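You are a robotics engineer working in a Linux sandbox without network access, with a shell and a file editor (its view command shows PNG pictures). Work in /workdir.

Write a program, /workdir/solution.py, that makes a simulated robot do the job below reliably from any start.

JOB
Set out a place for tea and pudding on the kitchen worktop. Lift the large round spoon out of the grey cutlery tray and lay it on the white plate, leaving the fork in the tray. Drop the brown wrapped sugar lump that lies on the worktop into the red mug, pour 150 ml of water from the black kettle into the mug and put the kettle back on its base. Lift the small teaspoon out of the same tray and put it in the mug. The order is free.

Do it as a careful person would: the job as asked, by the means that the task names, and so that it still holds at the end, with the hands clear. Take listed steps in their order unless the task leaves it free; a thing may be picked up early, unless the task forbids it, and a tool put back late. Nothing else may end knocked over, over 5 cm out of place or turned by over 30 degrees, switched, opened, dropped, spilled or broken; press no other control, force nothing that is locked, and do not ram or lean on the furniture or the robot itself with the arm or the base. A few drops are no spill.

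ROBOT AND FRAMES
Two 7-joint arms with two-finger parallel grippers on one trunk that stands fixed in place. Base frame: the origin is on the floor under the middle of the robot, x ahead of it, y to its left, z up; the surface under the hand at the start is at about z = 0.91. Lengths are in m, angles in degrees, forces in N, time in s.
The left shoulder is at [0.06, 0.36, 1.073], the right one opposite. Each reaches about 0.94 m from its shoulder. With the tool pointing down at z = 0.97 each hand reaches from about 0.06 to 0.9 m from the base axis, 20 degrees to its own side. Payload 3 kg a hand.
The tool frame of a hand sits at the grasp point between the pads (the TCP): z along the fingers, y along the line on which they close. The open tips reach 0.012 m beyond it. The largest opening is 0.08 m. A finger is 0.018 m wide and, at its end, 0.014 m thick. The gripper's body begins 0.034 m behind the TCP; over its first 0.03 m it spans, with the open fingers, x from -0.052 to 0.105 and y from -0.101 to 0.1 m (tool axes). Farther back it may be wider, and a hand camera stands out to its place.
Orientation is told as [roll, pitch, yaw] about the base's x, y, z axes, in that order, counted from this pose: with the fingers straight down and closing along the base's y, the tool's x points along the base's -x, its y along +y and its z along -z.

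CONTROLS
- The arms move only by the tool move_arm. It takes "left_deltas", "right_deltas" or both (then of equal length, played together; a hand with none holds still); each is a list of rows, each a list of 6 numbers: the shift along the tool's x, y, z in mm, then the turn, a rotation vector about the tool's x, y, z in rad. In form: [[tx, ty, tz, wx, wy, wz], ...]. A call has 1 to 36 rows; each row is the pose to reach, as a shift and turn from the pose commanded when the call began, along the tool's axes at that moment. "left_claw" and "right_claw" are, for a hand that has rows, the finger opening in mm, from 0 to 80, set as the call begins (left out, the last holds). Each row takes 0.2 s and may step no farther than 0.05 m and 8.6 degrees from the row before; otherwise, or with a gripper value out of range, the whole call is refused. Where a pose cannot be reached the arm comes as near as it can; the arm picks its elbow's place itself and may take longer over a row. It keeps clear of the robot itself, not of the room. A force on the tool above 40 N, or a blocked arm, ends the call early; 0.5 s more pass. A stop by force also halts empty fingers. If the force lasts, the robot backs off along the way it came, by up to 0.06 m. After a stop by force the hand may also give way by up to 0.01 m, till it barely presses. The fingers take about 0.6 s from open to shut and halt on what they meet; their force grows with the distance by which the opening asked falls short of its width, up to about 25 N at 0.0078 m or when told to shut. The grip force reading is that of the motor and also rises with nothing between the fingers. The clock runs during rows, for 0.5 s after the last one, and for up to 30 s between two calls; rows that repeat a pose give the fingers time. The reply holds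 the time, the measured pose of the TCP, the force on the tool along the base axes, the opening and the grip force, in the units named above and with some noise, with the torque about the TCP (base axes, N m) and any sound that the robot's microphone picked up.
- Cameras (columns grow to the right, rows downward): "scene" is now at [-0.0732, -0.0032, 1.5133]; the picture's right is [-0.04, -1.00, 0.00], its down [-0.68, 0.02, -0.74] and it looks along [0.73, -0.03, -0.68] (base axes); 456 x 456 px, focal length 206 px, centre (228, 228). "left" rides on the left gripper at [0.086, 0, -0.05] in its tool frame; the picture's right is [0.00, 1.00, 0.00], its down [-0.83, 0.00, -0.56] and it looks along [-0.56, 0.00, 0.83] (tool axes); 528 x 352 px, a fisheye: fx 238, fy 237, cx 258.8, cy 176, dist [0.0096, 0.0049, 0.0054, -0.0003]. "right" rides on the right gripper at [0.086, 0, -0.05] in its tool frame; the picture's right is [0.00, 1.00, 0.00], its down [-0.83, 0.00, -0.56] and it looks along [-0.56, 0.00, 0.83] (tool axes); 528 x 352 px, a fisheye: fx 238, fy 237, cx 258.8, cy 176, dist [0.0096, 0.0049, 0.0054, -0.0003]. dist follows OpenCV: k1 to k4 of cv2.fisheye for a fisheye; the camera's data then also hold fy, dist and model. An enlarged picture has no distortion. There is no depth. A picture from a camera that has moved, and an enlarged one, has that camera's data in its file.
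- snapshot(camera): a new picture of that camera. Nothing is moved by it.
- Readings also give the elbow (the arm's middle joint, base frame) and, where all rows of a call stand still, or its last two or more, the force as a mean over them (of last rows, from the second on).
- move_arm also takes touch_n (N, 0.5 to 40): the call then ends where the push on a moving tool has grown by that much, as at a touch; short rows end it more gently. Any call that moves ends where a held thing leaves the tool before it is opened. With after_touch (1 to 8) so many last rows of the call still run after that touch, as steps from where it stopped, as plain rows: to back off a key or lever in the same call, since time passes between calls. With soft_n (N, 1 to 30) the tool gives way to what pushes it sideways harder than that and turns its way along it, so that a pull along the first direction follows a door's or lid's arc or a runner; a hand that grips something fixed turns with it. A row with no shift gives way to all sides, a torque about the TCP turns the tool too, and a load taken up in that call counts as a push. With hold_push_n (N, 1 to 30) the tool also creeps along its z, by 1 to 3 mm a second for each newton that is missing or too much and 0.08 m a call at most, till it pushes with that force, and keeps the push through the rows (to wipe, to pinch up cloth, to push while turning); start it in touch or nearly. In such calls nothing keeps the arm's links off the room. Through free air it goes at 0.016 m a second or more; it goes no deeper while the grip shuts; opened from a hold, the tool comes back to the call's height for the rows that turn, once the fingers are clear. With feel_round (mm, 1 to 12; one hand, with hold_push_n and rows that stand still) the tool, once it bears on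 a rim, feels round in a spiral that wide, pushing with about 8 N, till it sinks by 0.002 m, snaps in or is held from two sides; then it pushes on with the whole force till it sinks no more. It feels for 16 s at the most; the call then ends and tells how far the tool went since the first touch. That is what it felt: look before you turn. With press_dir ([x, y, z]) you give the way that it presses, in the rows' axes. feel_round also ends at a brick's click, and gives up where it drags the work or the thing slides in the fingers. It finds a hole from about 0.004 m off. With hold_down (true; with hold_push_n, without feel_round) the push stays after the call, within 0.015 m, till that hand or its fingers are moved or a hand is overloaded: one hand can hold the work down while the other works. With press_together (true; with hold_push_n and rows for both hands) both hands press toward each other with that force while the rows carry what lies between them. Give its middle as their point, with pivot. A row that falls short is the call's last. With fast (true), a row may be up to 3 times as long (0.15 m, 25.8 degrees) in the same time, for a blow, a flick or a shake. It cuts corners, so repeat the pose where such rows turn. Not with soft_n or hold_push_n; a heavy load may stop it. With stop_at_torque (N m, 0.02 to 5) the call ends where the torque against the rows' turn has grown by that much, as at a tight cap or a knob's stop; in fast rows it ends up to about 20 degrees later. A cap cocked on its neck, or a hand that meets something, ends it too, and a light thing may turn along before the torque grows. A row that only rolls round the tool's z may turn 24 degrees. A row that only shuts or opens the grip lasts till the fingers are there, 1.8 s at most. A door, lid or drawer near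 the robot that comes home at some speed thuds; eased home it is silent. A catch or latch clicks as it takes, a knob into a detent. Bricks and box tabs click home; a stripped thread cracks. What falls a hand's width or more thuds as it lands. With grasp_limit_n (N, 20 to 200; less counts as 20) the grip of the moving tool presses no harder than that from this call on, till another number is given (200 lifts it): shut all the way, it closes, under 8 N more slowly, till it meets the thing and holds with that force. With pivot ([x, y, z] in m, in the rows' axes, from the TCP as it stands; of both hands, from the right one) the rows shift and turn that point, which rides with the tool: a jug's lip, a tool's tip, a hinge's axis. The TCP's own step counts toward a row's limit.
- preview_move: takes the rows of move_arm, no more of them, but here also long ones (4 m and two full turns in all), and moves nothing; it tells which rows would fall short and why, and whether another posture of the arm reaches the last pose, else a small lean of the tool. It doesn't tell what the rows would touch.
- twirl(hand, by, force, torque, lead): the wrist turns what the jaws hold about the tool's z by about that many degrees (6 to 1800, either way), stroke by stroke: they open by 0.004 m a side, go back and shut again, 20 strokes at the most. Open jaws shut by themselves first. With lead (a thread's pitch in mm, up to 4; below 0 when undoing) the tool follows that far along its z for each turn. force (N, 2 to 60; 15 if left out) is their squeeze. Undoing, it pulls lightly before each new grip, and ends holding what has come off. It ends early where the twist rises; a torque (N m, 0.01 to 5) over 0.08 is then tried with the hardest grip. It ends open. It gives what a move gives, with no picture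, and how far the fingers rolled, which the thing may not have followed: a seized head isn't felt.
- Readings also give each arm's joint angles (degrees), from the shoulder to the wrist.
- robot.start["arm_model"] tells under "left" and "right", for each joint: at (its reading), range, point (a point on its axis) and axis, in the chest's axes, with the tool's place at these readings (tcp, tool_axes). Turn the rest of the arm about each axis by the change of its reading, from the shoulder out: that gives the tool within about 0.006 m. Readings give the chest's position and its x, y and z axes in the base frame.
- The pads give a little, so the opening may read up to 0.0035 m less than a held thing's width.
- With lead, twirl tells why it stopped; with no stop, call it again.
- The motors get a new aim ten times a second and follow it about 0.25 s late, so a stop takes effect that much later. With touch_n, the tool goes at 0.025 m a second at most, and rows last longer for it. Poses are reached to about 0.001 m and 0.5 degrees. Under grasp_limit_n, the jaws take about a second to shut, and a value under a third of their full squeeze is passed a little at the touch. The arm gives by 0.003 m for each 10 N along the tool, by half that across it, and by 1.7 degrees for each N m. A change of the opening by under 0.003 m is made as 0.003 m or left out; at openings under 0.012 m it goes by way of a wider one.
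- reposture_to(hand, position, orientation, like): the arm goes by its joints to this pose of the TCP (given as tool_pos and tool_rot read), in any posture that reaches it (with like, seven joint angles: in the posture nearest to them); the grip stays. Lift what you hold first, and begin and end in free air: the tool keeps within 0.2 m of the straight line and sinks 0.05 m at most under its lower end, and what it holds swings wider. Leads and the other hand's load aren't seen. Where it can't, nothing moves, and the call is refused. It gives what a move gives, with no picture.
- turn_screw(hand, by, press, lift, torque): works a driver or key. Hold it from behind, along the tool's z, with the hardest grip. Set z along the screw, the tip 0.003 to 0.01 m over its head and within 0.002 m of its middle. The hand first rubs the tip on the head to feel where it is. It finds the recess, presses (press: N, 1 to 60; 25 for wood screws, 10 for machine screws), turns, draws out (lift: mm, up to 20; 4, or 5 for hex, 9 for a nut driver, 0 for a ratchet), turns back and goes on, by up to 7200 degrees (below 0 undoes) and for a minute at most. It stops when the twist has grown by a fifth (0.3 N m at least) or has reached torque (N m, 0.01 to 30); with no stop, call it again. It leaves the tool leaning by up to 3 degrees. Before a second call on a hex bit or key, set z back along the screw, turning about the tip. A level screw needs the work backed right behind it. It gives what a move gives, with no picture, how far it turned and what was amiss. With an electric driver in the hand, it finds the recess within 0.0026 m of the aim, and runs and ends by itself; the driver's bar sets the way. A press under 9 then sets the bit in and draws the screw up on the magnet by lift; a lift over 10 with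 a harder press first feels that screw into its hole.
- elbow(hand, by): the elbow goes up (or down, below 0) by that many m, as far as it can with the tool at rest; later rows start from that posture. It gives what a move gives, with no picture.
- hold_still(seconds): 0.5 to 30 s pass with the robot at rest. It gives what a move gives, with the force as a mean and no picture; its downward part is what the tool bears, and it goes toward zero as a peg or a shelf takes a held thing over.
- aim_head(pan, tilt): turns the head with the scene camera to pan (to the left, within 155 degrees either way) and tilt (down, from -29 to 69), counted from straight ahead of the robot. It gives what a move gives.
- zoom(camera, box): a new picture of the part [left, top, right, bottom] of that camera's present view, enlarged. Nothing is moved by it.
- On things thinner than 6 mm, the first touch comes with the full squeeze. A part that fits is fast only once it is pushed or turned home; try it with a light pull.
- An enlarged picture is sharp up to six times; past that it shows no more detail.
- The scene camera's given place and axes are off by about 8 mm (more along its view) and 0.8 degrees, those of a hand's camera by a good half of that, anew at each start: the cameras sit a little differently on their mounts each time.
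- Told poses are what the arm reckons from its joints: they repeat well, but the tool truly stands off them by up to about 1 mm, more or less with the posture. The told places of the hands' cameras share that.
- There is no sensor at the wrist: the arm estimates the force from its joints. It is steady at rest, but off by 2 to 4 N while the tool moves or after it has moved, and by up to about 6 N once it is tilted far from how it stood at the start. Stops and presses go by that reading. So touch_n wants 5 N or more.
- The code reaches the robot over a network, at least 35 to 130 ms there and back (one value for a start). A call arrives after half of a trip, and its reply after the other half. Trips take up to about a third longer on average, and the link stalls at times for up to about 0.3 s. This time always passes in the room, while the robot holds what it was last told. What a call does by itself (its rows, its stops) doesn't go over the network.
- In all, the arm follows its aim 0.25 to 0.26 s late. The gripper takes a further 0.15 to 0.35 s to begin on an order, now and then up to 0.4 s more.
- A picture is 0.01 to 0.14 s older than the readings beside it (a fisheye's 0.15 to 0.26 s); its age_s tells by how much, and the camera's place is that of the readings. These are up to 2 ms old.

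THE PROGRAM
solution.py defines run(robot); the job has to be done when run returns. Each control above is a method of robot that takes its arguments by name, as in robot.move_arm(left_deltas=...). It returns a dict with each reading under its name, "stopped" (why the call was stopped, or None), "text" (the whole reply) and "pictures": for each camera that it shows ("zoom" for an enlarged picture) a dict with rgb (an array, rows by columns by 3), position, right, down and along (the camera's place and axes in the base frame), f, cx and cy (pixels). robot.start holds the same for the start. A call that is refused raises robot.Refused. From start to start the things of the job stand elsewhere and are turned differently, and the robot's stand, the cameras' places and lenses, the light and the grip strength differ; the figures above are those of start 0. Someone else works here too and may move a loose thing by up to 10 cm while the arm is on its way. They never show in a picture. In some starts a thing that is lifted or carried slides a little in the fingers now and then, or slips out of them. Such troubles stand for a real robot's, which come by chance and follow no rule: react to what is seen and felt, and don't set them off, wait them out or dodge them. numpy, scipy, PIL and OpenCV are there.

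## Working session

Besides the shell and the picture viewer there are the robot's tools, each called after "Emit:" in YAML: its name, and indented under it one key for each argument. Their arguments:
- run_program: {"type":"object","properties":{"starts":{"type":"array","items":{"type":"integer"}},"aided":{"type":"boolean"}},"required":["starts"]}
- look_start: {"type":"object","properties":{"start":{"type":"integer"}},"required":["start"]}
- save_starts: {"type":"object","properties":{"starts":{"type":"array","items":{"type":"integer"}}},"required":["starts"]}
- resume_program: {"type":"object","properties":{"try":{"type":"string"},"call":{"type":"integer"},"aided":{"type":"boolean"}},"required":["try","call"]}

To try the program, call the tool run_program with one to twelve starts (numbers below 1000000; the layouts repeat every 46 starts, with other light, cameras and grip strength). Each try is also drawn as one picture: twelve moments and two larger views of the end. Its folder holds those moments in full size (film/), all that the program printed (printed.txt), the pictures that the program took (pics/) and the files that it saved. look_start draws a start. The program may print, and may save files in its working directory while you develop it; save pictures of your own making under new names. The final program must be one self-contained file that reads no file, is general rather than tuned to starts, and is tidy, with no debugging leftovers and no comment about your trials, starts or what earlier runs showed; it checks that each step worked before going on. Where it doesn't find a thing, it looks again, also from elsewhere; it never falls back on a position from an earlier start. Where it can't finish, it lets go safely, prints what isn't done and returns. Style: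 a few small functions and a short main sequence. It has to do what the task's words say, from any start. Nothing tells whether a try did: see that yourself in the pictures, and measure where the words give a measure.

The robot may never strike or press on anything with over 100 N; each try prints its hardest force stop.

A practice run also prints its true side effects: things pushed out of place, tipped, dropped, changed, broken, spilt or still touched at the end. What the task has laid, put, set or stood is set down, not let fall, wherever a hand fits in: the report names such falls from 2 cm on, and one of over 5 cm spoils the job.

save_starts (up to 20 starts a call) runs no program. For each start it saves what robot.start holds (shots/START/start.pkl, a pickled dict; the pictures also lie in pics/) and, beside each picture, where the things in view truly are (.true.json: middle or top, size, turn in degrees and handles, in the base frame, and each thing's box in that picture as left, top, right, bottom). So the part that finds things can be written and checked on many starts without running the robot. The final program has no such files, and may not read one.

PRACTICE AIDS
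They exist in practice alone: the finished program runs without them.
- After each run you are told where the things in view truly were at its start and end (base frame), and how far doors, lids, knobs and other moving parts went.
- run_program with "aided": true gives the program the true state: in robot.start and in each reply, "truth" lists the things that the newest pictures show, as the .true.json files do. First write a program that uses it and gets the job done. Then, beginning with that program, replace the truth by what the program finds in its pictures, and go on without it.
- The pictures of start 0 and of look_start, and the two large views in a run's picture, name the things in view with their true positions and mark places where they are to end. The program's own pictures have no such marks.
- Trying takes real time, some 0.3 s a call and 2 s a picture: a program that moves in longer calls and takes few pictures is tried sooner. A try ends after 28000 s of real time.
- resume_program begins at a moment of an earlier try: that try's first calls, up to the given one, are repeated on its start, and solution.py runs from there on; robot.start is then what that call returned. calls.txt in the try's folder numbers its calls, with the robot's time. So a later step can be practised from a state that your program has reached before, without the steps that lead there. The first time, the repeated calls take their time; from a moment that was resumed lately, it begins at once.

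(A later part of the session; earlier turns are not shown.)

Emit:
run_program:
  starts: [18,64,110,156]
  aided: true

```text
start 18: the program ran to its end; ended at 51 s after 35 calls; force stops 2, the hardest at 40 N; side effects: kettle is still touched; picture: runs/013_start18/film.png
truly, at the start (base frame, m): spoon middle [0.6, 0.225, 0.917], turned 0.0 degrees; side plate middle [0.632, 0.041, 0.921], turned 77.0 degrees; wrapped sugar lump middle [0.671, -0.308, 0.916], turned -35.0 degrees; mug middle [0.542, -0.175, 0.956], turned -7.0 degrees; kettle middle [0.866, -0.064, 1.03], turned -78.0 degrees; teaspoon middle [0.6, 0.315, 0.917], turned 0.0 degrees; spoon tray middle [0.6, 0.28, 0.925], turned 90.0 degrees; fork middle [0.6, 0.365, 0.917], turned 0.0 degrees; kettle lid middle [0.861, -0.039, 1.136], turned to -0.0 degrees (shut 0.0, open 82.0); kettle switch middle [0.78, -0.107, 0.948], turned to 0.0 degrees (shut 0.0, open 14.0)
truly, at the end (base frame, m): spoon middle [0.6, 0.225, 0.917], turned 0.0 degrees; side plate middle [0.632, 0.041, 0.921], turned 77.0 degrees; wrapped sugar lump middle [0.671, -0.308, 0.916], turned -35.0 degrees; mug middle [0.542, -0.175, 0.956], turned -7.0 degrees; kettle middle [0.718, -0.125, 1.116], turned -101.0 degrees; kettle base top [0.859, -0.034, 0.927], turned -1.0 degrees; teaspoon middle [0.6, 0.315, 0.917], turned 0.0 degrees; kettle lid middle [0.732, -0.082, 1.215], turned to -0.0 degrees (shut 0.0, open 82.0); kettle switch middle [0.615, -0.144, 1.045], turned to -0.0 degrees (shut 0.0, open 14.0); kettle base middle [0.859, -0.034, 0.921], turned -79.0 degrees; cutlery drawer middle [0.648, -0.14, 0.797], slid to 0.0 (shut 0.0, open 0.42); spoon tray middle [0.6, 0.28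, 0.925], turned 90.0 degrees
truly, parts that move: kettle lid turns from 0 (shut) to 82 (open) degrees: -0 at the start, -0 to -0 on the way, -0 at the end; kettle switch turns from 0 (shut) to 14 (open) degrees: 0 at the start, 0 to 0 on the way, -0 at the end; cutlery drawer slides from 0 (shut) to 420 (open) mm: 0 at the start, 0 to 0 on the way, 0 at the end; portion drawer slides from 0 (shut) to 420 (open) mm: 0 at the start, 0 to 0 on the way, 0 at the end
.9, 7.4, -37.0, 117.8, 121.7, 47.7, 46.1]
right_elbow: [0.171, -0.3221, 1.3781]
the right wrist leant on something, up to 8 N
chest position: [0.0006, 0.0002, 1.0731]
chest axes: [[1.0, 0.0, -0.0003], [0.0, 1.0, -0.0002], [0.0003, 0.0002, 1.0]]
head pan, tilt: [-0.1, 43.0]
stops so far: 5, the hardest at 40 N [{'name': 'spoon', 'centre': [0.6, 0.225, 0.917], 'size': [0.19, 0.034, 0.006], 'yaw': 0.0, 'tilt': 0, 'foot_top_z': [0.914, 0.92]}, {'name': 'side plate', 'centre': [0.632, 0.041, 0.921], 'size': [0.19, 0.19, 0.022], 'yaw': 77.0, 'tilt': 0, 'foot_top_z': [0.91, 0.932]}, {'name': 'wrapped sugar lump', 'centre': [0.671, -0.308, 0.916], 'size': [0.034, 0.022, 0.012], 'yaw': -35.0, 'tilt': 0, 'foot_top_z': [0.91, 0.922]}, {'name': 'mug', 'centre': [0.542, -0.175, 0.956], 'size': [0.117, 0.078, 0.092], 'yaw': -7.0, 'tilt': 0, 'foot_top_z': [0.91, 1.002], 'handles': [[0.593, -0.181, 0.962]]}, {'name': 'kettle', 'centre': [0.723, -0.123, 1.121], 'size': [0.206, 0.148, 0.208], 'yaw': -101.0, 'tilt': 9, 'foot_top_z': [0.999, 1.243], 'handles': [[0.708, -0.205, 1.153]]}, {'name': 'kettle base', 'top': [0.859, -0.034, 0.927], 'size': [0.02, 0.02], 'yaw': -1.0}, {'name': 'teaspoon', 'centre': [0.6, 0.315, 0.917], 'size': [0.13, 0.023, 0.006], 'yaw': 0.0, 'tilt': 0, 'foot_top_z': [0.914, 0.92]}, {'name': 'kettle lid',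 'centre': [0.737, -0.084, 1.222], 'handles': [[0.741, -0.069, 1.242]], 'moves': 'turns', 'axis': [0.98, -0.2, -0.05], 'pivot': [0.729, -0.124, 1.227], 'now': -0.0, 'shut_open': [0.0, 82.0]}, {'name': 'kettle switch', 'centre': [0.621, -0.139, 1.049], 'handles': [[0.617, -0.14, 1.053]], 'moves': 'turns', 'axis': [0.32, -0.94, 0.1], 'pivot': [0.658, -0.127, 1.044], 'now': -0.0, 'shut_open': [0.0, 14.0]}, {'name': 'kettle base', 'centre': [0.859, -0.034, 0.921], 'size': [0.172, 0.172, 0.023], 'yaw': -79.0, 'tilt': 0, 'foot_top_z': [0.91, 0.933]}, {'name': 'cutlery drawer', 'centre': [0.648, -0.14, 0.797], 'handles': [[0.416, -0.14, 0.83]], 'moves': 'slides', 'axis': [-1.0, 0.0, 0.0], 'now': 0.0, 'shut_open': [0.0, 0.42]}, {'name': 'spoon tray', 'centre': [0.6, 0.28, 0.925], 'size': [0.215, 0.23, 0.03], 'yaw': 90.0, 'tilt': 0, 'foot_top_z': [0.91, 0.94]}]
STOP stopped in row 2 (right hand): the force on the tool passed its limit at 40 N (the readings are from after the stop); the commanded pose is now the measured one
back tcp in kettle [ 99.3   9.7 128.8] tool z [32.6  3.5] roll 0.4 tilt [10.6 -3.2] w 0.0 30.4 F [0.6, -2.1, -12.3] [-0.99, -0.03, 0.03]

start 64: the program crashed; ended at 0 s after 0 calls; force stops 0; side effects: none; picture: runs/013_start64/film.png
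truly, at the start (base frame, m): spoon middle [0.6, 0.225, 0.917], turned 0.0 degrees; side plate middle [0.632, 0.041, 0.921], turned 77.0 degrees; wrapped sugar lump middle [0.671, -0.308, 0.916], turned -35.0 degrees; mug middle [0.542, -0.175, 0.956], turned -7.0 degrees; kettle middle [0.866, -0.064, 1.03], turned -78.0 degrees; teaspoon middle [0.6, 0.315, 0.917], turned 0.0 degrees; kettle lid middle [0.861, -0.039, 1.136], turned to -0.0 degrees (shut 0.0, open 82.0); spoon tray middle [0.6, 0.28, 0.925], turned 90.0 degrees; kettle switch middle [0.78, -0.107, 0.948], turned to 0.0 degrees (shut 0.0, open 14.0); fork middle [0.6, 0.365, 0.917], turned 0.0 degrees
truly, at the end (base frame, m): spoon middle [0.6, 0.225, 0.917], turned 0.0 degrees; side plate middle [0.632, 0.041, 0.921], turned 77.0 degrees; wrapped sugar lump middle [0.671, -0.308, 0.916], turned -35.0 degrees; mug middle [0.542, -0.175, 0.956], turned -7.0 degrees; kettle middle [0.866, -0.064, 1.03], turned -78.0 degrees; teaspoon middle [0.6, 0.315, 0.917], turned 0.0 degrees; kettle lid middle [0.861, -0.039, 1.136], turned to -0.0 degrees (shut 0.0, open 82.0); spoon tray middle [0.6, 0.28, 0.925], turned 90.0 degrees; kettle switch middle [0.78, -0.107, 0.948], turned to 0.0 degrees (shut 0.0, open 14.0); fork middle [0.6, 0.365, 0.917], turned 0.0 degrees
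truly, parts that move: kettle lid turns from 0 (shut) to 82 (open) degrees: -0 at the start, -0 to -0 on the way, -0 at the end; kettle switch turns from 0 (shut) to 14 (open) degrees: 0 at the start, 0 to 0 on the way, 0 at the end
Traceback (most recent call last):
  File "solution.py", line 7, in run
    yaw,phi,zg=[(-78,50,1.075),(-78,50,1.05),(-108,25,1.05),(-108,25,1.085)][variant(4)]; print('VARIANT',yaw,phi,zg)
                                                                             ~~~~~~~^^^
  File "/workdir/dev.py", line 88, in variant
    f='/workdir/mine/counter'; i=int(open(f).read()) if os.path.exists(f) else 0
                                 ~~~^^^^^^^^^^^^^^^^
ValueError: invalid literal for int() with base 10: ''

start 110: the program ran to its end; ended at 50 s after 40 calls; force stops 4, the hardest at 40 N; side effects: kettle is still touched; picture: runs/013_start110/film.png
truly, at the start (base frame, m): spoon middle [0.6, 0.225, 0.917], turned 0.0 degrees; side plate middle [0.632, 0.041, 0.921], turned 77.0 degrees; wrapped sugar lump middle [0.671, -0.308, 0.916], turned -35.0 degrees; mug middle [0.542, -0.175, 0.956], turned -7.0 degrees; kettle middle [0.866, -0.064, 1.03], turned -78.0 degrees; teaspoon middle [0.6, 0.315, 0.917], turned 0.0 degrees; spoon tray middle [0.6, 0.28, 0.925], turned 90.0 degrees
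truly, at the end (base frame, m): spoon middle [0.6, 0.225, 0.917], turned 0.0 degrees; side plate middle [0.632, 0.041, 0.921], turned 77.0 degrees; wrapped sugar lump middle [0.671, -0.308, 0.916], turned -35.0 degrees; mug middle [0.542, -0.175, 0.956], turned -7.0 degrees; kettle middle [0.729, -0.152, 1.104], turned -80.0 degrees; kettle base top [0.86, -0.035, 0.927], turned 0.0 degrees; teaspoon middle [0.6, 0.315, 0.917], turned 0.0 degrees; kettle lid middle [0.723, -0.102, 1.201], turned to -0.0 degrees (shut 0.0, open 82.0); kettle switch middle [0.642, -0.211, 1.034], turned to -0.0 degrees (shut 0.0, open 14.0); kettle base middle [0.86, -0.035, 0.921], turned -78.0 degrees; cutlery drawer middle [0.648, -0.14, 0.797], slid to 0.0 (shut 0.0, open 0.42); spoon tray middle [0.6, 0.28, 0.925], turned 90.0 degrees
truly, parts that move: kettle lid turns from 0 (shut) to 82 (open) degrees: -0 at the start, -0 to -0 on the way, -0 at the end; kettle switch turns from 0 (shut) to 14 (open) degrees: 0 at the start, 0 to 0 on the way, -0 at the end; cutlery drawer slides from 0 (shut) to 420 (open) mm: 0 at the start, 0 to 0 on the way, 0 at the end
[42.5, 11.5, -36.8, 109.4, 116.3, 43.7, 50.6]
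right_elbow: [0.1871, -0.3099, 1.37]
the right wrist leant on something, up to 7 N
chest position: [0.0002, 0.0001, 1.0729]
chest axes: [[1.0, 0.0, -0.0002], [0.0, 1.0, -0.0002], [0.0002, 0.0002, 1.0]]
head pan, tilt: [-0.1, 47.0]
stops so far: 6, the hardest at 40 N [{'name': 'spoon', 'centre': [0.6, 0.225, 0.917], 'size': [0.19, 0.034, 0.006], 'yaw': 0.0, 'tilt': 0, 'foot_top_z': [0.914, 0.92]}, {'name': 'side plate', 'centre': [0.632, 0.041, 0.921], 'size': [0.19, 0.19, 0.022], 'yaw': 77.0, 'tilt': 0, 'foot_top_z': [0.91, 0.932]}, {'name': 'wrapped sugar lump', 'centre': [0.671, -0.308, 0.916], 'size': [0.034, 0.022, 0.012], 'yaw': -35.0, 'tilt': 0, 'foot_top_z': [0.91, 0.922]}, {'name': 'mug', 'centre': [0.542, -0.175, 0.956], 'size': [0.117, 0.078, 0.092], 'yaw': -7.0, 'tilt': 0, 'foot_top_z': [0.91, 1.002], 'handles': [[0.593, -0.181, 0.962]]}, {'name': 'kettle', 'centre': [0.73, -0.148, 1.106], 'size': [0.206, 0.148, 0.208], 'yaw': -79.0, 'tilt': 13, 'foot_top_z': [0.98, 1.232], 'handles': [[0.746, -0.227, 1.144]]}, {'name': 'kettle base', 'top': [0.86, -0.035, 0.927], 'size': [0.02, 0.02], 'yaw': 0.0}, {'name': 'teaspoon', 'centre': [0.6, 0.315, 0.917], 'size': [0.13, 0.023, 0.006], 'yaw': 0.0, 'tilt': 0, 'foot_top_z': [0.914, 0.92]}, {'name': 'kettle lid', 'centre': [0.724, -0.1, 1.204], 'handles': [[0.722, -0.083, 1.223]], 'moves': 'turns', 'axis': [0.98, 0.18, -0.03], 'pivot': [0.732, -0.139, 1.212], 'now': -0.0, 'shut_open': [0.0, 82.0]}, {'name': 'kettle switch', 'centre': [0.644, -0.206, 1.034], 'handles': [[0.64, -0.208, 1.039]], 'moves': 'turns', 'axis': [0.65, -0.74, 0.17], 'pivot': [0.674, -0.181, 1.029], 'now': -0.0, 'shut_open': [0.0, 14.0]}, {'name': 'kettle base', 'centre': [0.86, -0.035, 0.921], 'size': [0.172, 0.172, 0.023], 'yaw': -78.0, 'tilt':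 0, 'foot_top_z': [0.91, 0.933]}, {'name': 'cutlery drawer', 'centre': [0.648, -0.14, 0.797], 'handles': [[0.416, -0.14, 0.83]], 'moves': 'slides', 'axis': [-1.0, 0.0, 0.0], 'now': 0.0, 'shut_open': [0.0, 0.42]}, {'name': 'spoon tray', 'centre': [0.6, 0.28, 0.925], 'size': [0.215, 0.23, 0.03], 'yaw': 90.0, 'tilt': 0, 'foot_top_z': [0.91, 0.94]}]
STOP stopped in row 2 (right hand): the force on the tool passed its limit at 40 N (the readings are from after the stop); the commanded pose is now the measured one
back tcp in kettle [ 98.7  15.3 164.6] tool z [55.7 -0.1] roll -2.7 tilt [14.1 -1.8] w 0.0044 21.0 F [0.0, -2.8, -12.2] [-0.62, -0.07, 0.4]

start 156: the program ran to its end; ended at 34 s after 20 calls; force stops 0; side effects: kettle is still touched; picture: runs/013_start156/film.png
truly, at the start (base frame, m): spoon middle [0.6, 0.225, 0.917], turned 0.0 degrees; side plate middle [0.632, 0.041, 0.921], turned 77.0 degrees; wrapped sugar lump middle [0.671, -0.308, 0.916], turned -35.0 degrees; mug middle [0.542, -0.175, 0.956], turned -7.0 degrees; kettle middle [0.866, -0.064, 1.03], turned -78.0 degrees; teaspoon middle [0.6, 0.315, 0.917], turned 0.0 degrees; kettle lid middle [0.861, -0.039, 1.136], turned to -0.0 degrees (shut 0.0, open 82.0); spoon tray middle [0.6, 0.28, 0.925], turned 90.0 degrees; fork middle [0.6, 0.365, 0.917], turned 0.0 degrees; kettle switch middle [0.78, -0.107, 0.948], turned to 0.0 degrees (shut 0.0, open 14.0)
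truly, at the end (base frame, m): spoon middle [0.6, 0.225, 0.917], turned 0.0 degrees; side plate middle [0.632, 0.041, 0.921], turned 77.0 degrees; wrapped sugar lump middle [0.671, -0.308, 0.916], turned -35.0 degrees; mug middle [0.542, -0.175, 0.956], turned -7.0 degrees; kettle middle [0.737, -0.143, 1.117], turned -79.0 degrees; kettle base top [0.86, -0.035, 0.927], turned 0.0 degrees; teaspoon middle [0.6, 0.315, 0.917], turned 0.0 degrees; kettle lid middle [0.733, -0.091, 1.213], turned to -0.0 degrees (shut 0.0, open 82.0); kettle switch middle [0.65, -0.204, 1.049], turned to -0.0 degrees (shut 0.0, open 14.0); kettle base middle [0.86, -0.035, 0.921], turned -78.0 degrees; cutlery drawer middle [0.648, -0.14, 0.797], slid to 0.0 (shut 0.0, open 0.42); spoon tray middle [0.6, 0.28, 0.925], turned 90.0 degrees
truly, parts that move: kettle lid turns from 0 (shut) to 82 (open) degrees: -0 at the start, -0 to -0 on the way, -0 at the end; kettle switch turns from 0 (shut) to 14 (open) degrees: 0 at the start, 0 to 0 on the way, -0 at the end; cutlery drawer slides from 0 (shut) to 420 (open) mm: 0 at the start, 0 to 0 on the way, 0 at the end; portion drawer slides from 0 (shut) to 420 (open) mm: 0 at the start, 0 to 0 on the way, 0 at the end
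ist_torque: [-0.98, 0.74, 0.53]
right_width: 0.0022
right_gripper_force: 22.8
right_joint angles: [39.4, 17.6, -35.6, 107.1, 127.6, 49.5, 50.1]
right_elbow: [0.214, -0.2959, 1.354]
the right wrist leant on something, up to 4 N
chest position: [0.0004, 0.0, 1.0729]
chest axes: [[1.0, 0.0, -0.0003], [0.0, 1.0, 0.0], [0.0003, 0.0, 1.0]]
head pan, tilt: [6.9, 41.3]
stops so far: 2 [{'name': 'spoon', 'centre': [0.6, 0.225, 0.917], 'size': [0.19, 0.034, 0.006], 'yaw': 0.0, 'tilt': 0, 'foot_top_z': [0.914, 0.92]}, {'name': 'side plate', 'centre': [0.632, 0.041, 0.921], 'size': [0.19, 0.19, 0.022], 'yaw': 77.0, 'tilt': 0, 'foot_top_z': [0.91, 0.932]}, {'name': 'wrapped sugar lump', 'centre': [0.671, -0.308, 0.916], 'size': [0.034, 0.022, 0.012], 'yaw': -35.0, 'tilt': 0, 'foot_top_z': [0.91, 0.922]}, {'name': 'mug', 'centre': [0.542, -0.175, 0.956], 'size': [0.117, 0.078, 0.092], 'yaw': -7.0, 'tilt': 0, 'foot_top_z': [0.91, 1.002], 'handles': [[0.593, -0.181, 0.962]]}, {'name': 'kettle', 'centre': [0.753, -0.135, 1.122], 'size': [0.206, 0.148, 0.208], 'yaw': -79.0, 'tilt': 11, 'foot_top_z': [0.998, 1.245], 'handles': [[0.769, -0.215, 1.157]]}, {'name': 'kettle base', 'top': [0.86, -0.035, 0.927], 'size': [0.02, 0.02], 'yaw': 0.0}, {'name': 'teaspoon', 'centre': [0.6, 0.315, 0.917], 'size': [0.13, 0.023, 0.006], 'yaw': 0.0, 'tilt': 0, 'foot_top_z': [0.914, 0.92]}, {'name': 'kettle lid', 'centre': [0.748, -0.09, 1.221], 'handles': [[0.746, -0.073, 1.241]], 'moves': 'turns', 'axis': [0.98, 0.18, -0.03], 'pivot': [0.755, -0.13, 1.227], 'now': -0.0, 'shut_open': [0.0, 82.0]}, {'name': 'kettle switch', 'centre': [0.666, -0.19, 1.048], 'handles': [[0.663, -0.193, 1.053]], 'moves': 'turns', 'axis': [0.65, -0.75, 0.15], 'pivot': [0.696, -0.165, 1.044], 'now': -0.0, 'shut_open': [0.0, 14.0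]}, {'name': 'kettle base', 'centre': [0.86, -0.035, 0.921], 'size': [0.172, 0.172, 0.023], 'yaw': -78.0, 'tilt': 0, 'foot_top_z': [0.91, 0.933]}, {'name': 'cutlery drawer', 'centre': [0.648, -0.14, 0.797], 'handles': [[0.416, -0.14, 0.83]], 'moves': 'slides', 'axis': [-1.0, 0.0, 0.0], 'now': 0.0, 'shut_open': [0.0, 0.42]}, {'name': 'spoon tray', 'centre': [0.6, 0.28, 0.925], 'size': [0.215, 0.23, 0.03], 'yaw': 90.0, 'tilt': 0, 'foot_top_z': [0.91, 0.94]}]
STOP stopped in row 3 (right hand): the arm was blocked; the commanded pose is now the measured one
back tcp in kettle [104.8  16.1 128.9] tool z [60.2  4.9] roll -8.3 tilt [14.6 -3. ] w 0.0028 21.5 F [4.0, 0.1, -7.9] [-0.75, 0.61, 0.49]
```

```bash
cd /workdir; ls; ls runs; cat dev.py; cat kin.py; cat solution.py
```

```text
__pycache__
dev.py
geo.py
kin.py
layouts.py
mine
mont.py
pics
reach.py
rect.py
room.py
runs
shots
solution.py
start0
002_start1
005_start1
006_start8
007_start18
008_start7
009_start18
010_start18
011_start18
012_start18
013_start110
013_start156
013_start18
013_start64
import numpy as np, pickle
from scipy.spatial.transform import Rotation as Rot, Slerp
R0=np.diag([-1.,1,-1])
def rot(axis,deg):
    a=np.asarray(axis,float); return Rot.from_rotvec(a/np.linalg.norm(a)*np.radians(deg)).as_matrix()
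X,Y,Z=np.eye(3)
def rpy(r): return Rot.from_euler('xyz',r,degrees=True).as_matrix()@R0
def torpy(R): return Rot.from_matrix(R@R0).as_euler('xyz',degrees=True)
def tool(yaw,tilt=0,spin=0):
    """tilt: from straight down toward heading yaw; spin about tool z"""
    return rot(Z,yaw)@rot(Y,-tilt)@R0@rot(Z,spin)
class Bot:
    def __init__(s,robot):
        s.r=robot; s.s=robot.start; s.T={}
        s.up(robot.start)
    def up(s,r):
        if 'left_tool_pos' in r: s.s=r
        for t in r.get('truth',[]): s.T[t['name']]=t
        return r
    def pose(s,h): return np.array(s.s[h+'_tool_pos']),rpy(s.s[h+'_tool_rot'])
    def rows(s,h,way,step=0.04,turn=8):
        p0,Q0=s.pose(h); rows=[]; p,Q=p0,Q0
        for p1,Q1 in way:
            p1=np.array(p1,float)
            v=Rot.from_matrix(Q.T@Q1).as_rotvec()
            n=max(1,int(np.ceil(max(np.linalg.norm(p1-p)/step,np.degrees(np.linalg.norm(v))/turn))))
            for k in range(1,n+1):
                rows.append((p+(p1-p)*k/n,Q@Rot.from_rotvec(v*k/n).as_matrix()))
            p,Q=p1,Q1
        return rows
    def deltas(s,h,rows):
        p0,Q0=s.pose(h)
        return [[*(1000*Q0.T@(p-p0)),*Rot.from_matrix(Q0.T@Q).as_rotvec()] for p,Q in rows]
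    def go(s,h,p,Q=None,step=0.04,turn=8,claw=None,hold=0,**kw):
        if Q is None: Q=s.pose(h)[1]
        return s.path(h,[(p,Q)],step,turn,claw,hold,**kw)
    def path(s,h,way,step=0.04,turn=8,claw=None,hold=0,**kw):
        rows=s.rows(h,way,step,turn); rows+=rows[-1:]*hold
        while rows:
            a={h+'_deltas':[[float(x) for x in r] for r in s.deltas(h,rows[:30])]}; rows=rows[30:]
            if claw is not None: a[h+'_claw']=claw
            r=s.up(s.r.move_arm(**a,**kw))
            if r['stopped']: print('STOP',r['stopped']); break
        return r
    def claw(s,h,w,n=1,**kw):
        return s.up(s.r.move_arm(**{h+'_deltas':[[0]*6]*n,h+'_claw':w},**kw))
    def show(s,h,tag=''):
        r=s.s; print(tag,r['t'],h,r[h+'_tool_pos'],r[h+'_tool_rot'],'F',r[h+'_contact_force'],'M',r[h+'_wrist_torque'],'w',r[h+'_width'],r[h+'_gripper_force'],'q',r[h+'_joint angles'])
    def zoomat(s,cam,P,half):
        import geo
        p=s.up(s.r.snapshot(camera=cam))['pictures'][cam]
        u,v=geo.proj(p,P); H,W=p['rgb'].shape[:2]
        u=np.clip(u,half,W-half); v=np.clip(v,half,H-half)
        return s.up(s.r.zoom(camera=cam,box=[int(u-half),int(v-half),int(u+half),int(v+half)]))['pictures']['zoom']
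    def kframe(s):
        k=s.T['kettle']; a=k['yaw']+78; R=rot(Z,a)
        return np.array([*k['centre'][:2],0])+R@np.array([-0.006,0.0284,0]),R
def travel(b,A,q1,dist):
    from kin import plan
    for q in plan(A,b.s[A.hand+'_joint angles'],q1,dist):
        p,Q=A.fk(q)
        r=b.up(b.r.reposture_to(hand=A.hand,position=[float(x) for x in p],orientation=[float(x) for x in torpy(Q)],like=[float(x) for x in q]))
        b.show(A.hand,'travel '+str(q.round()))
        assert not r['stopped'],r['stopped']
def world(b):
    from kin import roomdist,cyldist
    o,K=b.kframe(); m=b.T['mug']; c=np.array(m['centre'])-.0195*rot(Z,m['yaw'])@X
    return lambda P:np.min([roomdist(P,o,K),cyldist(P,o,.075,1.17),cyldist(P,o+K@rot(Z,-78)@X*.11,.02,1.135),cyldist(P,c,.04,1.002),cyldist(P,m['handles'][0],.015,.995)],0)
KREF={('kettle','centre'):(0.029,0,0.104),('kettle','handles'):(0.1165,0,0.123),('kettle lid','centre'):(0.0043,0,0.21),('kettle lid','pivot'):(0.045,0,0.209),('kettle lid','handles'):(-0.009,0,0.232),('kettle switch','centre'):(0.0538,-0.0932,0.022),('kettle switch','pivot'):(0.0344,-0.0595,0.022)}
def kettle_true(truth):
    T={t['name']:t for t in truth}; a=[];c=[]
    if 'kettle' not in T: return None
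    for (n,key),v in KREF.items():
        if n in T: a.append(v); c.append(np.ravel(T[n][key]))
    if len(a)<4: return None
    a=np.array(a);c=np.array(c)
    R=Rot.align_vectors(c-c.mean(0),a-a.mean(0))[0].as_matrix()
    return c.mean(0)-R@a.mean(0),R
def simulate(A,q,rows,dist,extra=None):
    worst=1; qs=[]
    for p,Q in rows:
        q,e=A.ik(p,Q,q,iters=20); qs.append(q)
        if e>2e-3: return -1,q
    qs=np.array(qs)
    return (dist(A.spheres(qs))-A.r).min(),qs[-1]
def variant(n):
    import os
    f='/workdir/mine/counter'; i=int(open(f).read()) if os.path.exists(f) else 0
    open(f,'w').write(str(i+1)); return i%n
import numpy as np
from scipy.spatial.transform import Rotation as Rot
from scipy.optimize import least_squares
def skew(a): return np.array([[0,-a[2],a[1]],[a[2],0,-a[0]],[-a[1],a[0],0]])
HAND=[(0,y,-.056,.023) for y in np.linspace(-.08,.08,7)]+[(0,y,-.085,.029) for y in np.linspace(-.075,.075,5)]+[(-.036,0,-.055,.024),(.092,0,-.063,.022),(.055,0,-.078,.012),(0,0,-.13,.048)]
HAND+=[(0,y,z,.014) for y in (-.05,.05) for z in (0,-.02)]
class Arm:
    def __init__(s,start,hand):
        m=start['arm_model'][hand]; s.hand=hand; s.side=1 if hand=='right' else -1
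        c=np.array(start['chest position'])
        s.at=np.array(m['at']); s.lo,s.hi=np.array(m['range']).T
        s.p=np.array(m['point'])+c; s.a=np.array(m['axis']); s.a/=np.linalg.norm(s.a,axis=1)[:,None]
        s.tcp=np.array(m['tcp'])+c; s.R=Rot.from_matrix(np.array(m['tool_axes']).T).as_matrix()
        s.K=np.array([skew(a) for a in s.a]); s.K2=s.K@s.K
        p,a=s.p,s.a; f=a[4]*s.side; z=s.R[:,2]; b=a[5]*s.side
        off=p[6]-p[5]; off-=z*(off@z)
        S=[(2,p[1]+(p[2]-p[1])*t,.06) for t in (.35,.6,.8)]
        S+=[(3,p[3]+a[3]*t,.058) for t in (-.055,0,.055)]
        S+=[(4,p[4]-f*t,.057) for t in (.33,.27,.21)]
        S+=[(4,p[4]-f*t+b*u,r) for t,u,r in ((.15,.055,.05),(.08,.08,.046),(0,.075,.057))]
        S+=[(5,p[4]+off*t-z*u,.054) for t,u in ((0,0),(.5,.01),(1,.03),(1,-.025))]
        S+=[(6,s.tcp+s.R@np.array(h[:3]),h[3]) for h in HAND+[(0,-.06*s.side,-.125,.032)]]
        s.link=np.array([x[0] for x in S]); s.c=np.array([x[1] for x in S]); s.r=np.array([x[2] for x in S])
    def links(s,q):
        d=np.radians(np.asarray(q,float)-s.at)[...,None,None]
        E=np.eye(3)+np.sin(d)*s.K+(1-np.cos(d))*s.K2
        e=s.p-np.einsum('...ij,...j->...i',E,s.p)
        Rs,ts=[E[...,0,:,:]],[e[...,0,:]]
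        for i in range(1,7):
            ts.append(ts[-1]+np.einsum('...ij,...j->...i',Rs[-1],e[...,i,:])); Rs.append(Rs[-1]@E[...,i,:,:])
        return np.stack(Rs,-3),np.stack(ts,-2)
    def fk(s,q):
        R,t=s.links(q)
        return R[...,6,:,:]@s.tcp+t[...,6,:],R[...,6,:,:]@s.R
    def spheres(s,q):
        R,t=s.links(q)
        return np.einsum('...ij,...j->...i',R[...,s.link,:,:],s.c)+t[...,s.link,:]
    def ik(s,p,Q,q,iters=60,margin=3):
        q=np.array(q,float)
        for _ in range(iters):
            R,t=s.links(q); P=R[...,6,:,:]@s.tcp+t[...,6,:]; T=R[...,6,:,:]@s.R
            ax=np.einsum('...ij,...j->...i',R,s.a); pt=np.einsum('...ij,...j->...i',R,s.p)+t
            w=Rot.from_matrix((Q@np.swapaxes(T,-1,-2)).reshape(-1,3,3)).as_rotvec().reshape(P.shape)
            e=np.concatenate([p-P,.3*w],-1)
            J=np.concatenate([np.cross(ax,P[...,None,:]-pt),.3*ax],-1)
            g=np.einsum('...ij,...j->...i',J,e)
            J=J*~(((q>=s.hi-margin)&(g>0))|((q<=s.lo+margin)&(g<0)))[...,None]
            dq=np.degrees(np.einsum('...ij,...j->...i',J,np.linalg.solve(np.swapaxes(J,-1,-2)@J+4e-4*np.eye(6),e[...,None])[...,0]))
            dq/=np.maximum(1,np.abs(dq).max(-1,keepdims=True)/20)
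            q=np.clip(q+dq,s.lo+margin,s.hi-margin)
            if np.abs(e).max()<2e-4: break
        return q,np.linalg.norm(e,axis=-1)
def boxdist(P,lo,hi):
    d=np.maximum(np.array(lo)-P,P-np.array(hi))
    return np.linalg.norm(np.maximum(d,0),axis=-1)+np.minimum(d.max(-1),0)
ROOM=[((-.43,-2,0),(1,3,.91)),((.17,-2,0),(1,3,3)),((-.415,-2,0),(1,-.375,3)),((-.175,-2,1.375),(1,3,3)),((-.455,-.44,1.0),(0,-.41,1.25)),((-.21,.095,1.385),(0,.125,1.62))]
def roomdist(P,o,K):
    P=(P-o)@K
    return np.min([boxdist(P,lo,hi) for lo,hi in ROOM],0)
def cyldist(P,c,r,top):
    a=np.hypot(P[...,0]-c[0],P[...,1]-c[1])-r; b=P[...,2]-top
    return np.hypot(np.maximum(a,0),np.maximum(b,0))+np.minimum(np.maximum(a,b),0)
def plan(A,q0,q1,dist,want=.03,seed=0):
    rng=np.random.default_rng(seed); t=np.linspace(0,1,21)[:,None]
    def clear(q): return (dist(A.spheres(q))-A.r).min(-1)
    q0=np.array(q0,float); q1=np.array(q1,float)
    assert clear(q1)>.005,clear(q1)
    need=np.minimum(want,np.r_[clear(q0)-.002+.3*t[:,0]*.5,np.ones(21)]); need=np.minimum(need,np.r_[np.ones(21),clear(q1)-.002+.3*t[::-1,0]*.5])
    def cost(v):
        q=np.concatenate([q0+(v[:,None]-q0)*t,v[:,None]+(q1-v[:,None])*t],1)
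        bad=np.maximum(need-clear(q),0)
        return bad.max(1)*100+bad.mean(1)*100+(np.linalg.norm(v-q0,axis=1)+np.linalg.norm(v-q1,axis=1))/1000,bad.max(1)
    v=(q0+q1)/2; c,bad=cost(v[None]); c,bad=c[0],bad[0]
    if bad==0: return [q1]
    for sd in (40,30,20,10,5,3):
        V=np.clip(v+rng.normal(0,sd,(100,7)),A.lo+8,A.hi-8); C,B=cost(V); i=C.argmin()
        if C[i]<c: v,c,bad=V[i],C[i],B[i]
    print('via',v.round(),bad)
    assert bad<.01
    return [v,q1]
import sys; sys.path.insert(0,'/workdir')
from dev import *
from kin import *
np.set_printoptions(suppress=True,precision=1,linewidth=200)
def run(robot):
    b=Bot(robot); o,K=b.kframe(); h='right'
    yaw,phi,zg=[(-78,50,1.075),(-78,50,1.05),(-108,25,1.05),(-108,25,1.085)][variant(4)]; print('VARIANT',yaw,phi,zg)
    k=lambda *p:o+K@np.array(p)
    A=Arm(robot.start,'right'); dist=world(b)
    bar=lambda a:k(*(rot(Z,a)@X*(.1165-(zg-1.049)*.07)+[0,0,zg]))
    def kt(tag=''):
        t=kettle_true(b.s['truth']); p,Q=b.pose(h)
        if t is None: print(tag,'unseen'); return
        x,R=t; g=R.T@(p-x); G=R.T@Q
        print(tag,'tcp in kettle',g*1000,'tool z',np.degrees([np.arctan2(G[1,2],-G[0,2]),np.arcsin(G[2,2])]),'roll',np.degrees(np.arcsin(G[2,1])).round(1),'tilt',np.degrees([np.arcsin(R[2,0]),np.arcsin(R[2,1])]),'w',b.s[h+'_width'],b.s[h+'_gripper_force'],'F',b.s[h+'_contact_force'],b.s[h+'_wrist_torque'])
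        return t
    m=b.T['mug']; mug=np.array(m['centre'])-.0195*rot(Z,m['yaw'])@X; mug[2]=1.002
    b.go('left',[0.3,0.4,1.25],tool(0))
    Q=K@tool(41,87,180); p=bar(-78)
    q,e=A.ik(p-0.06*Q[:,2],Q,[30,30,-40,110,115,70,70])
    travel(b,A,q,dist)
    b.claw('right',42); b.go('right',p,Q,step=.01)
    if yaw!=-78:
        b.claw('right',29)
        b.path('right',[(bar(a),K@tool(41,87,180)) for a in np.linspace(-78,yaw-2,12)]); b.claw('right',34)
    Q=K@tool(yaw+180-phi,87,180); p=bar(yaw)+.021*Q[:,2]
    b.go('right',p,Q,step=.005)
    b.claw('right',0,5); robot.snapshot(camera='scene'); b.up(robot.hold_still(seconds=.5)); kt('shut')
    for dz in (.03,.11):
        b.go('right',p+[0,0,dz],Q,step=.005,hold=2); x,R=kt(dz)
    b.zoomat('scene',k(0,-0.03,1.1),45)
    p,Q=b.pose(h); g=R.T@(p-x); G=R.T@Q; lip=np.array([-.06,0,.196])
    def kp(head,tilt,L):
        R=K@rot(Z,head+180)@rot(Y,-tilt); return L+R@(g-lip),R@G
    def pourpose(head,t):
        d=K@rot(Z,head)@X
        return kp(head,t,mug-d*np.interp(t,[30,65],[.06,.02])+[0,0,np.interp(t,[0,30,65],[.22,.16,.03])])
    res=[]
    for head in range(20,140,10):
        way=[pourpose(head,t) for t in (10,30,50,65,90)]
        c,q=simulate(A,b.s[h+'_joint angles'],b.rows(h,way),lambda P:roomdist(P,o,K)); res.append((c,head))
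    print([(round(c,3),x) for c,x in res]); head=max(res,key=lambda r:min(r[0],.05)-abs(r[1]-90)*1e-4)[1]
    b.go(h,*pourpose(head,10),step=.02,turn=3); kt('over')
    L=mug+[-.1,.17,.2]; b.go('left',L,tool(-60,0))
    for t in (30,45,55,62,68,72,76,80,84,88):
        b.path(h,[pourpose(head,t)],step=.01,turn=2,hold=2); f0=b.s[h+'_contact_force'][2]
        b.up(robot.hold_still(seconds=2)); df=b.s[h+'_contact_force'][2]-f0
        kt(f'{t} df {df:.1f}')
        if t>60:
            b.zoomat('left',mug,44); b.zoomat('right',mug,70); b.zoomat('scene',mug+[0,0,.05],45)
        if df>.5: break
    print(b.s['text'], b.s['truth'])
    b.path(h,[pourpose(head,t) for t in (65,50,30,10)],step=.02,turn=4); kt('back')
    b.zoomat('left',mug,44)
```

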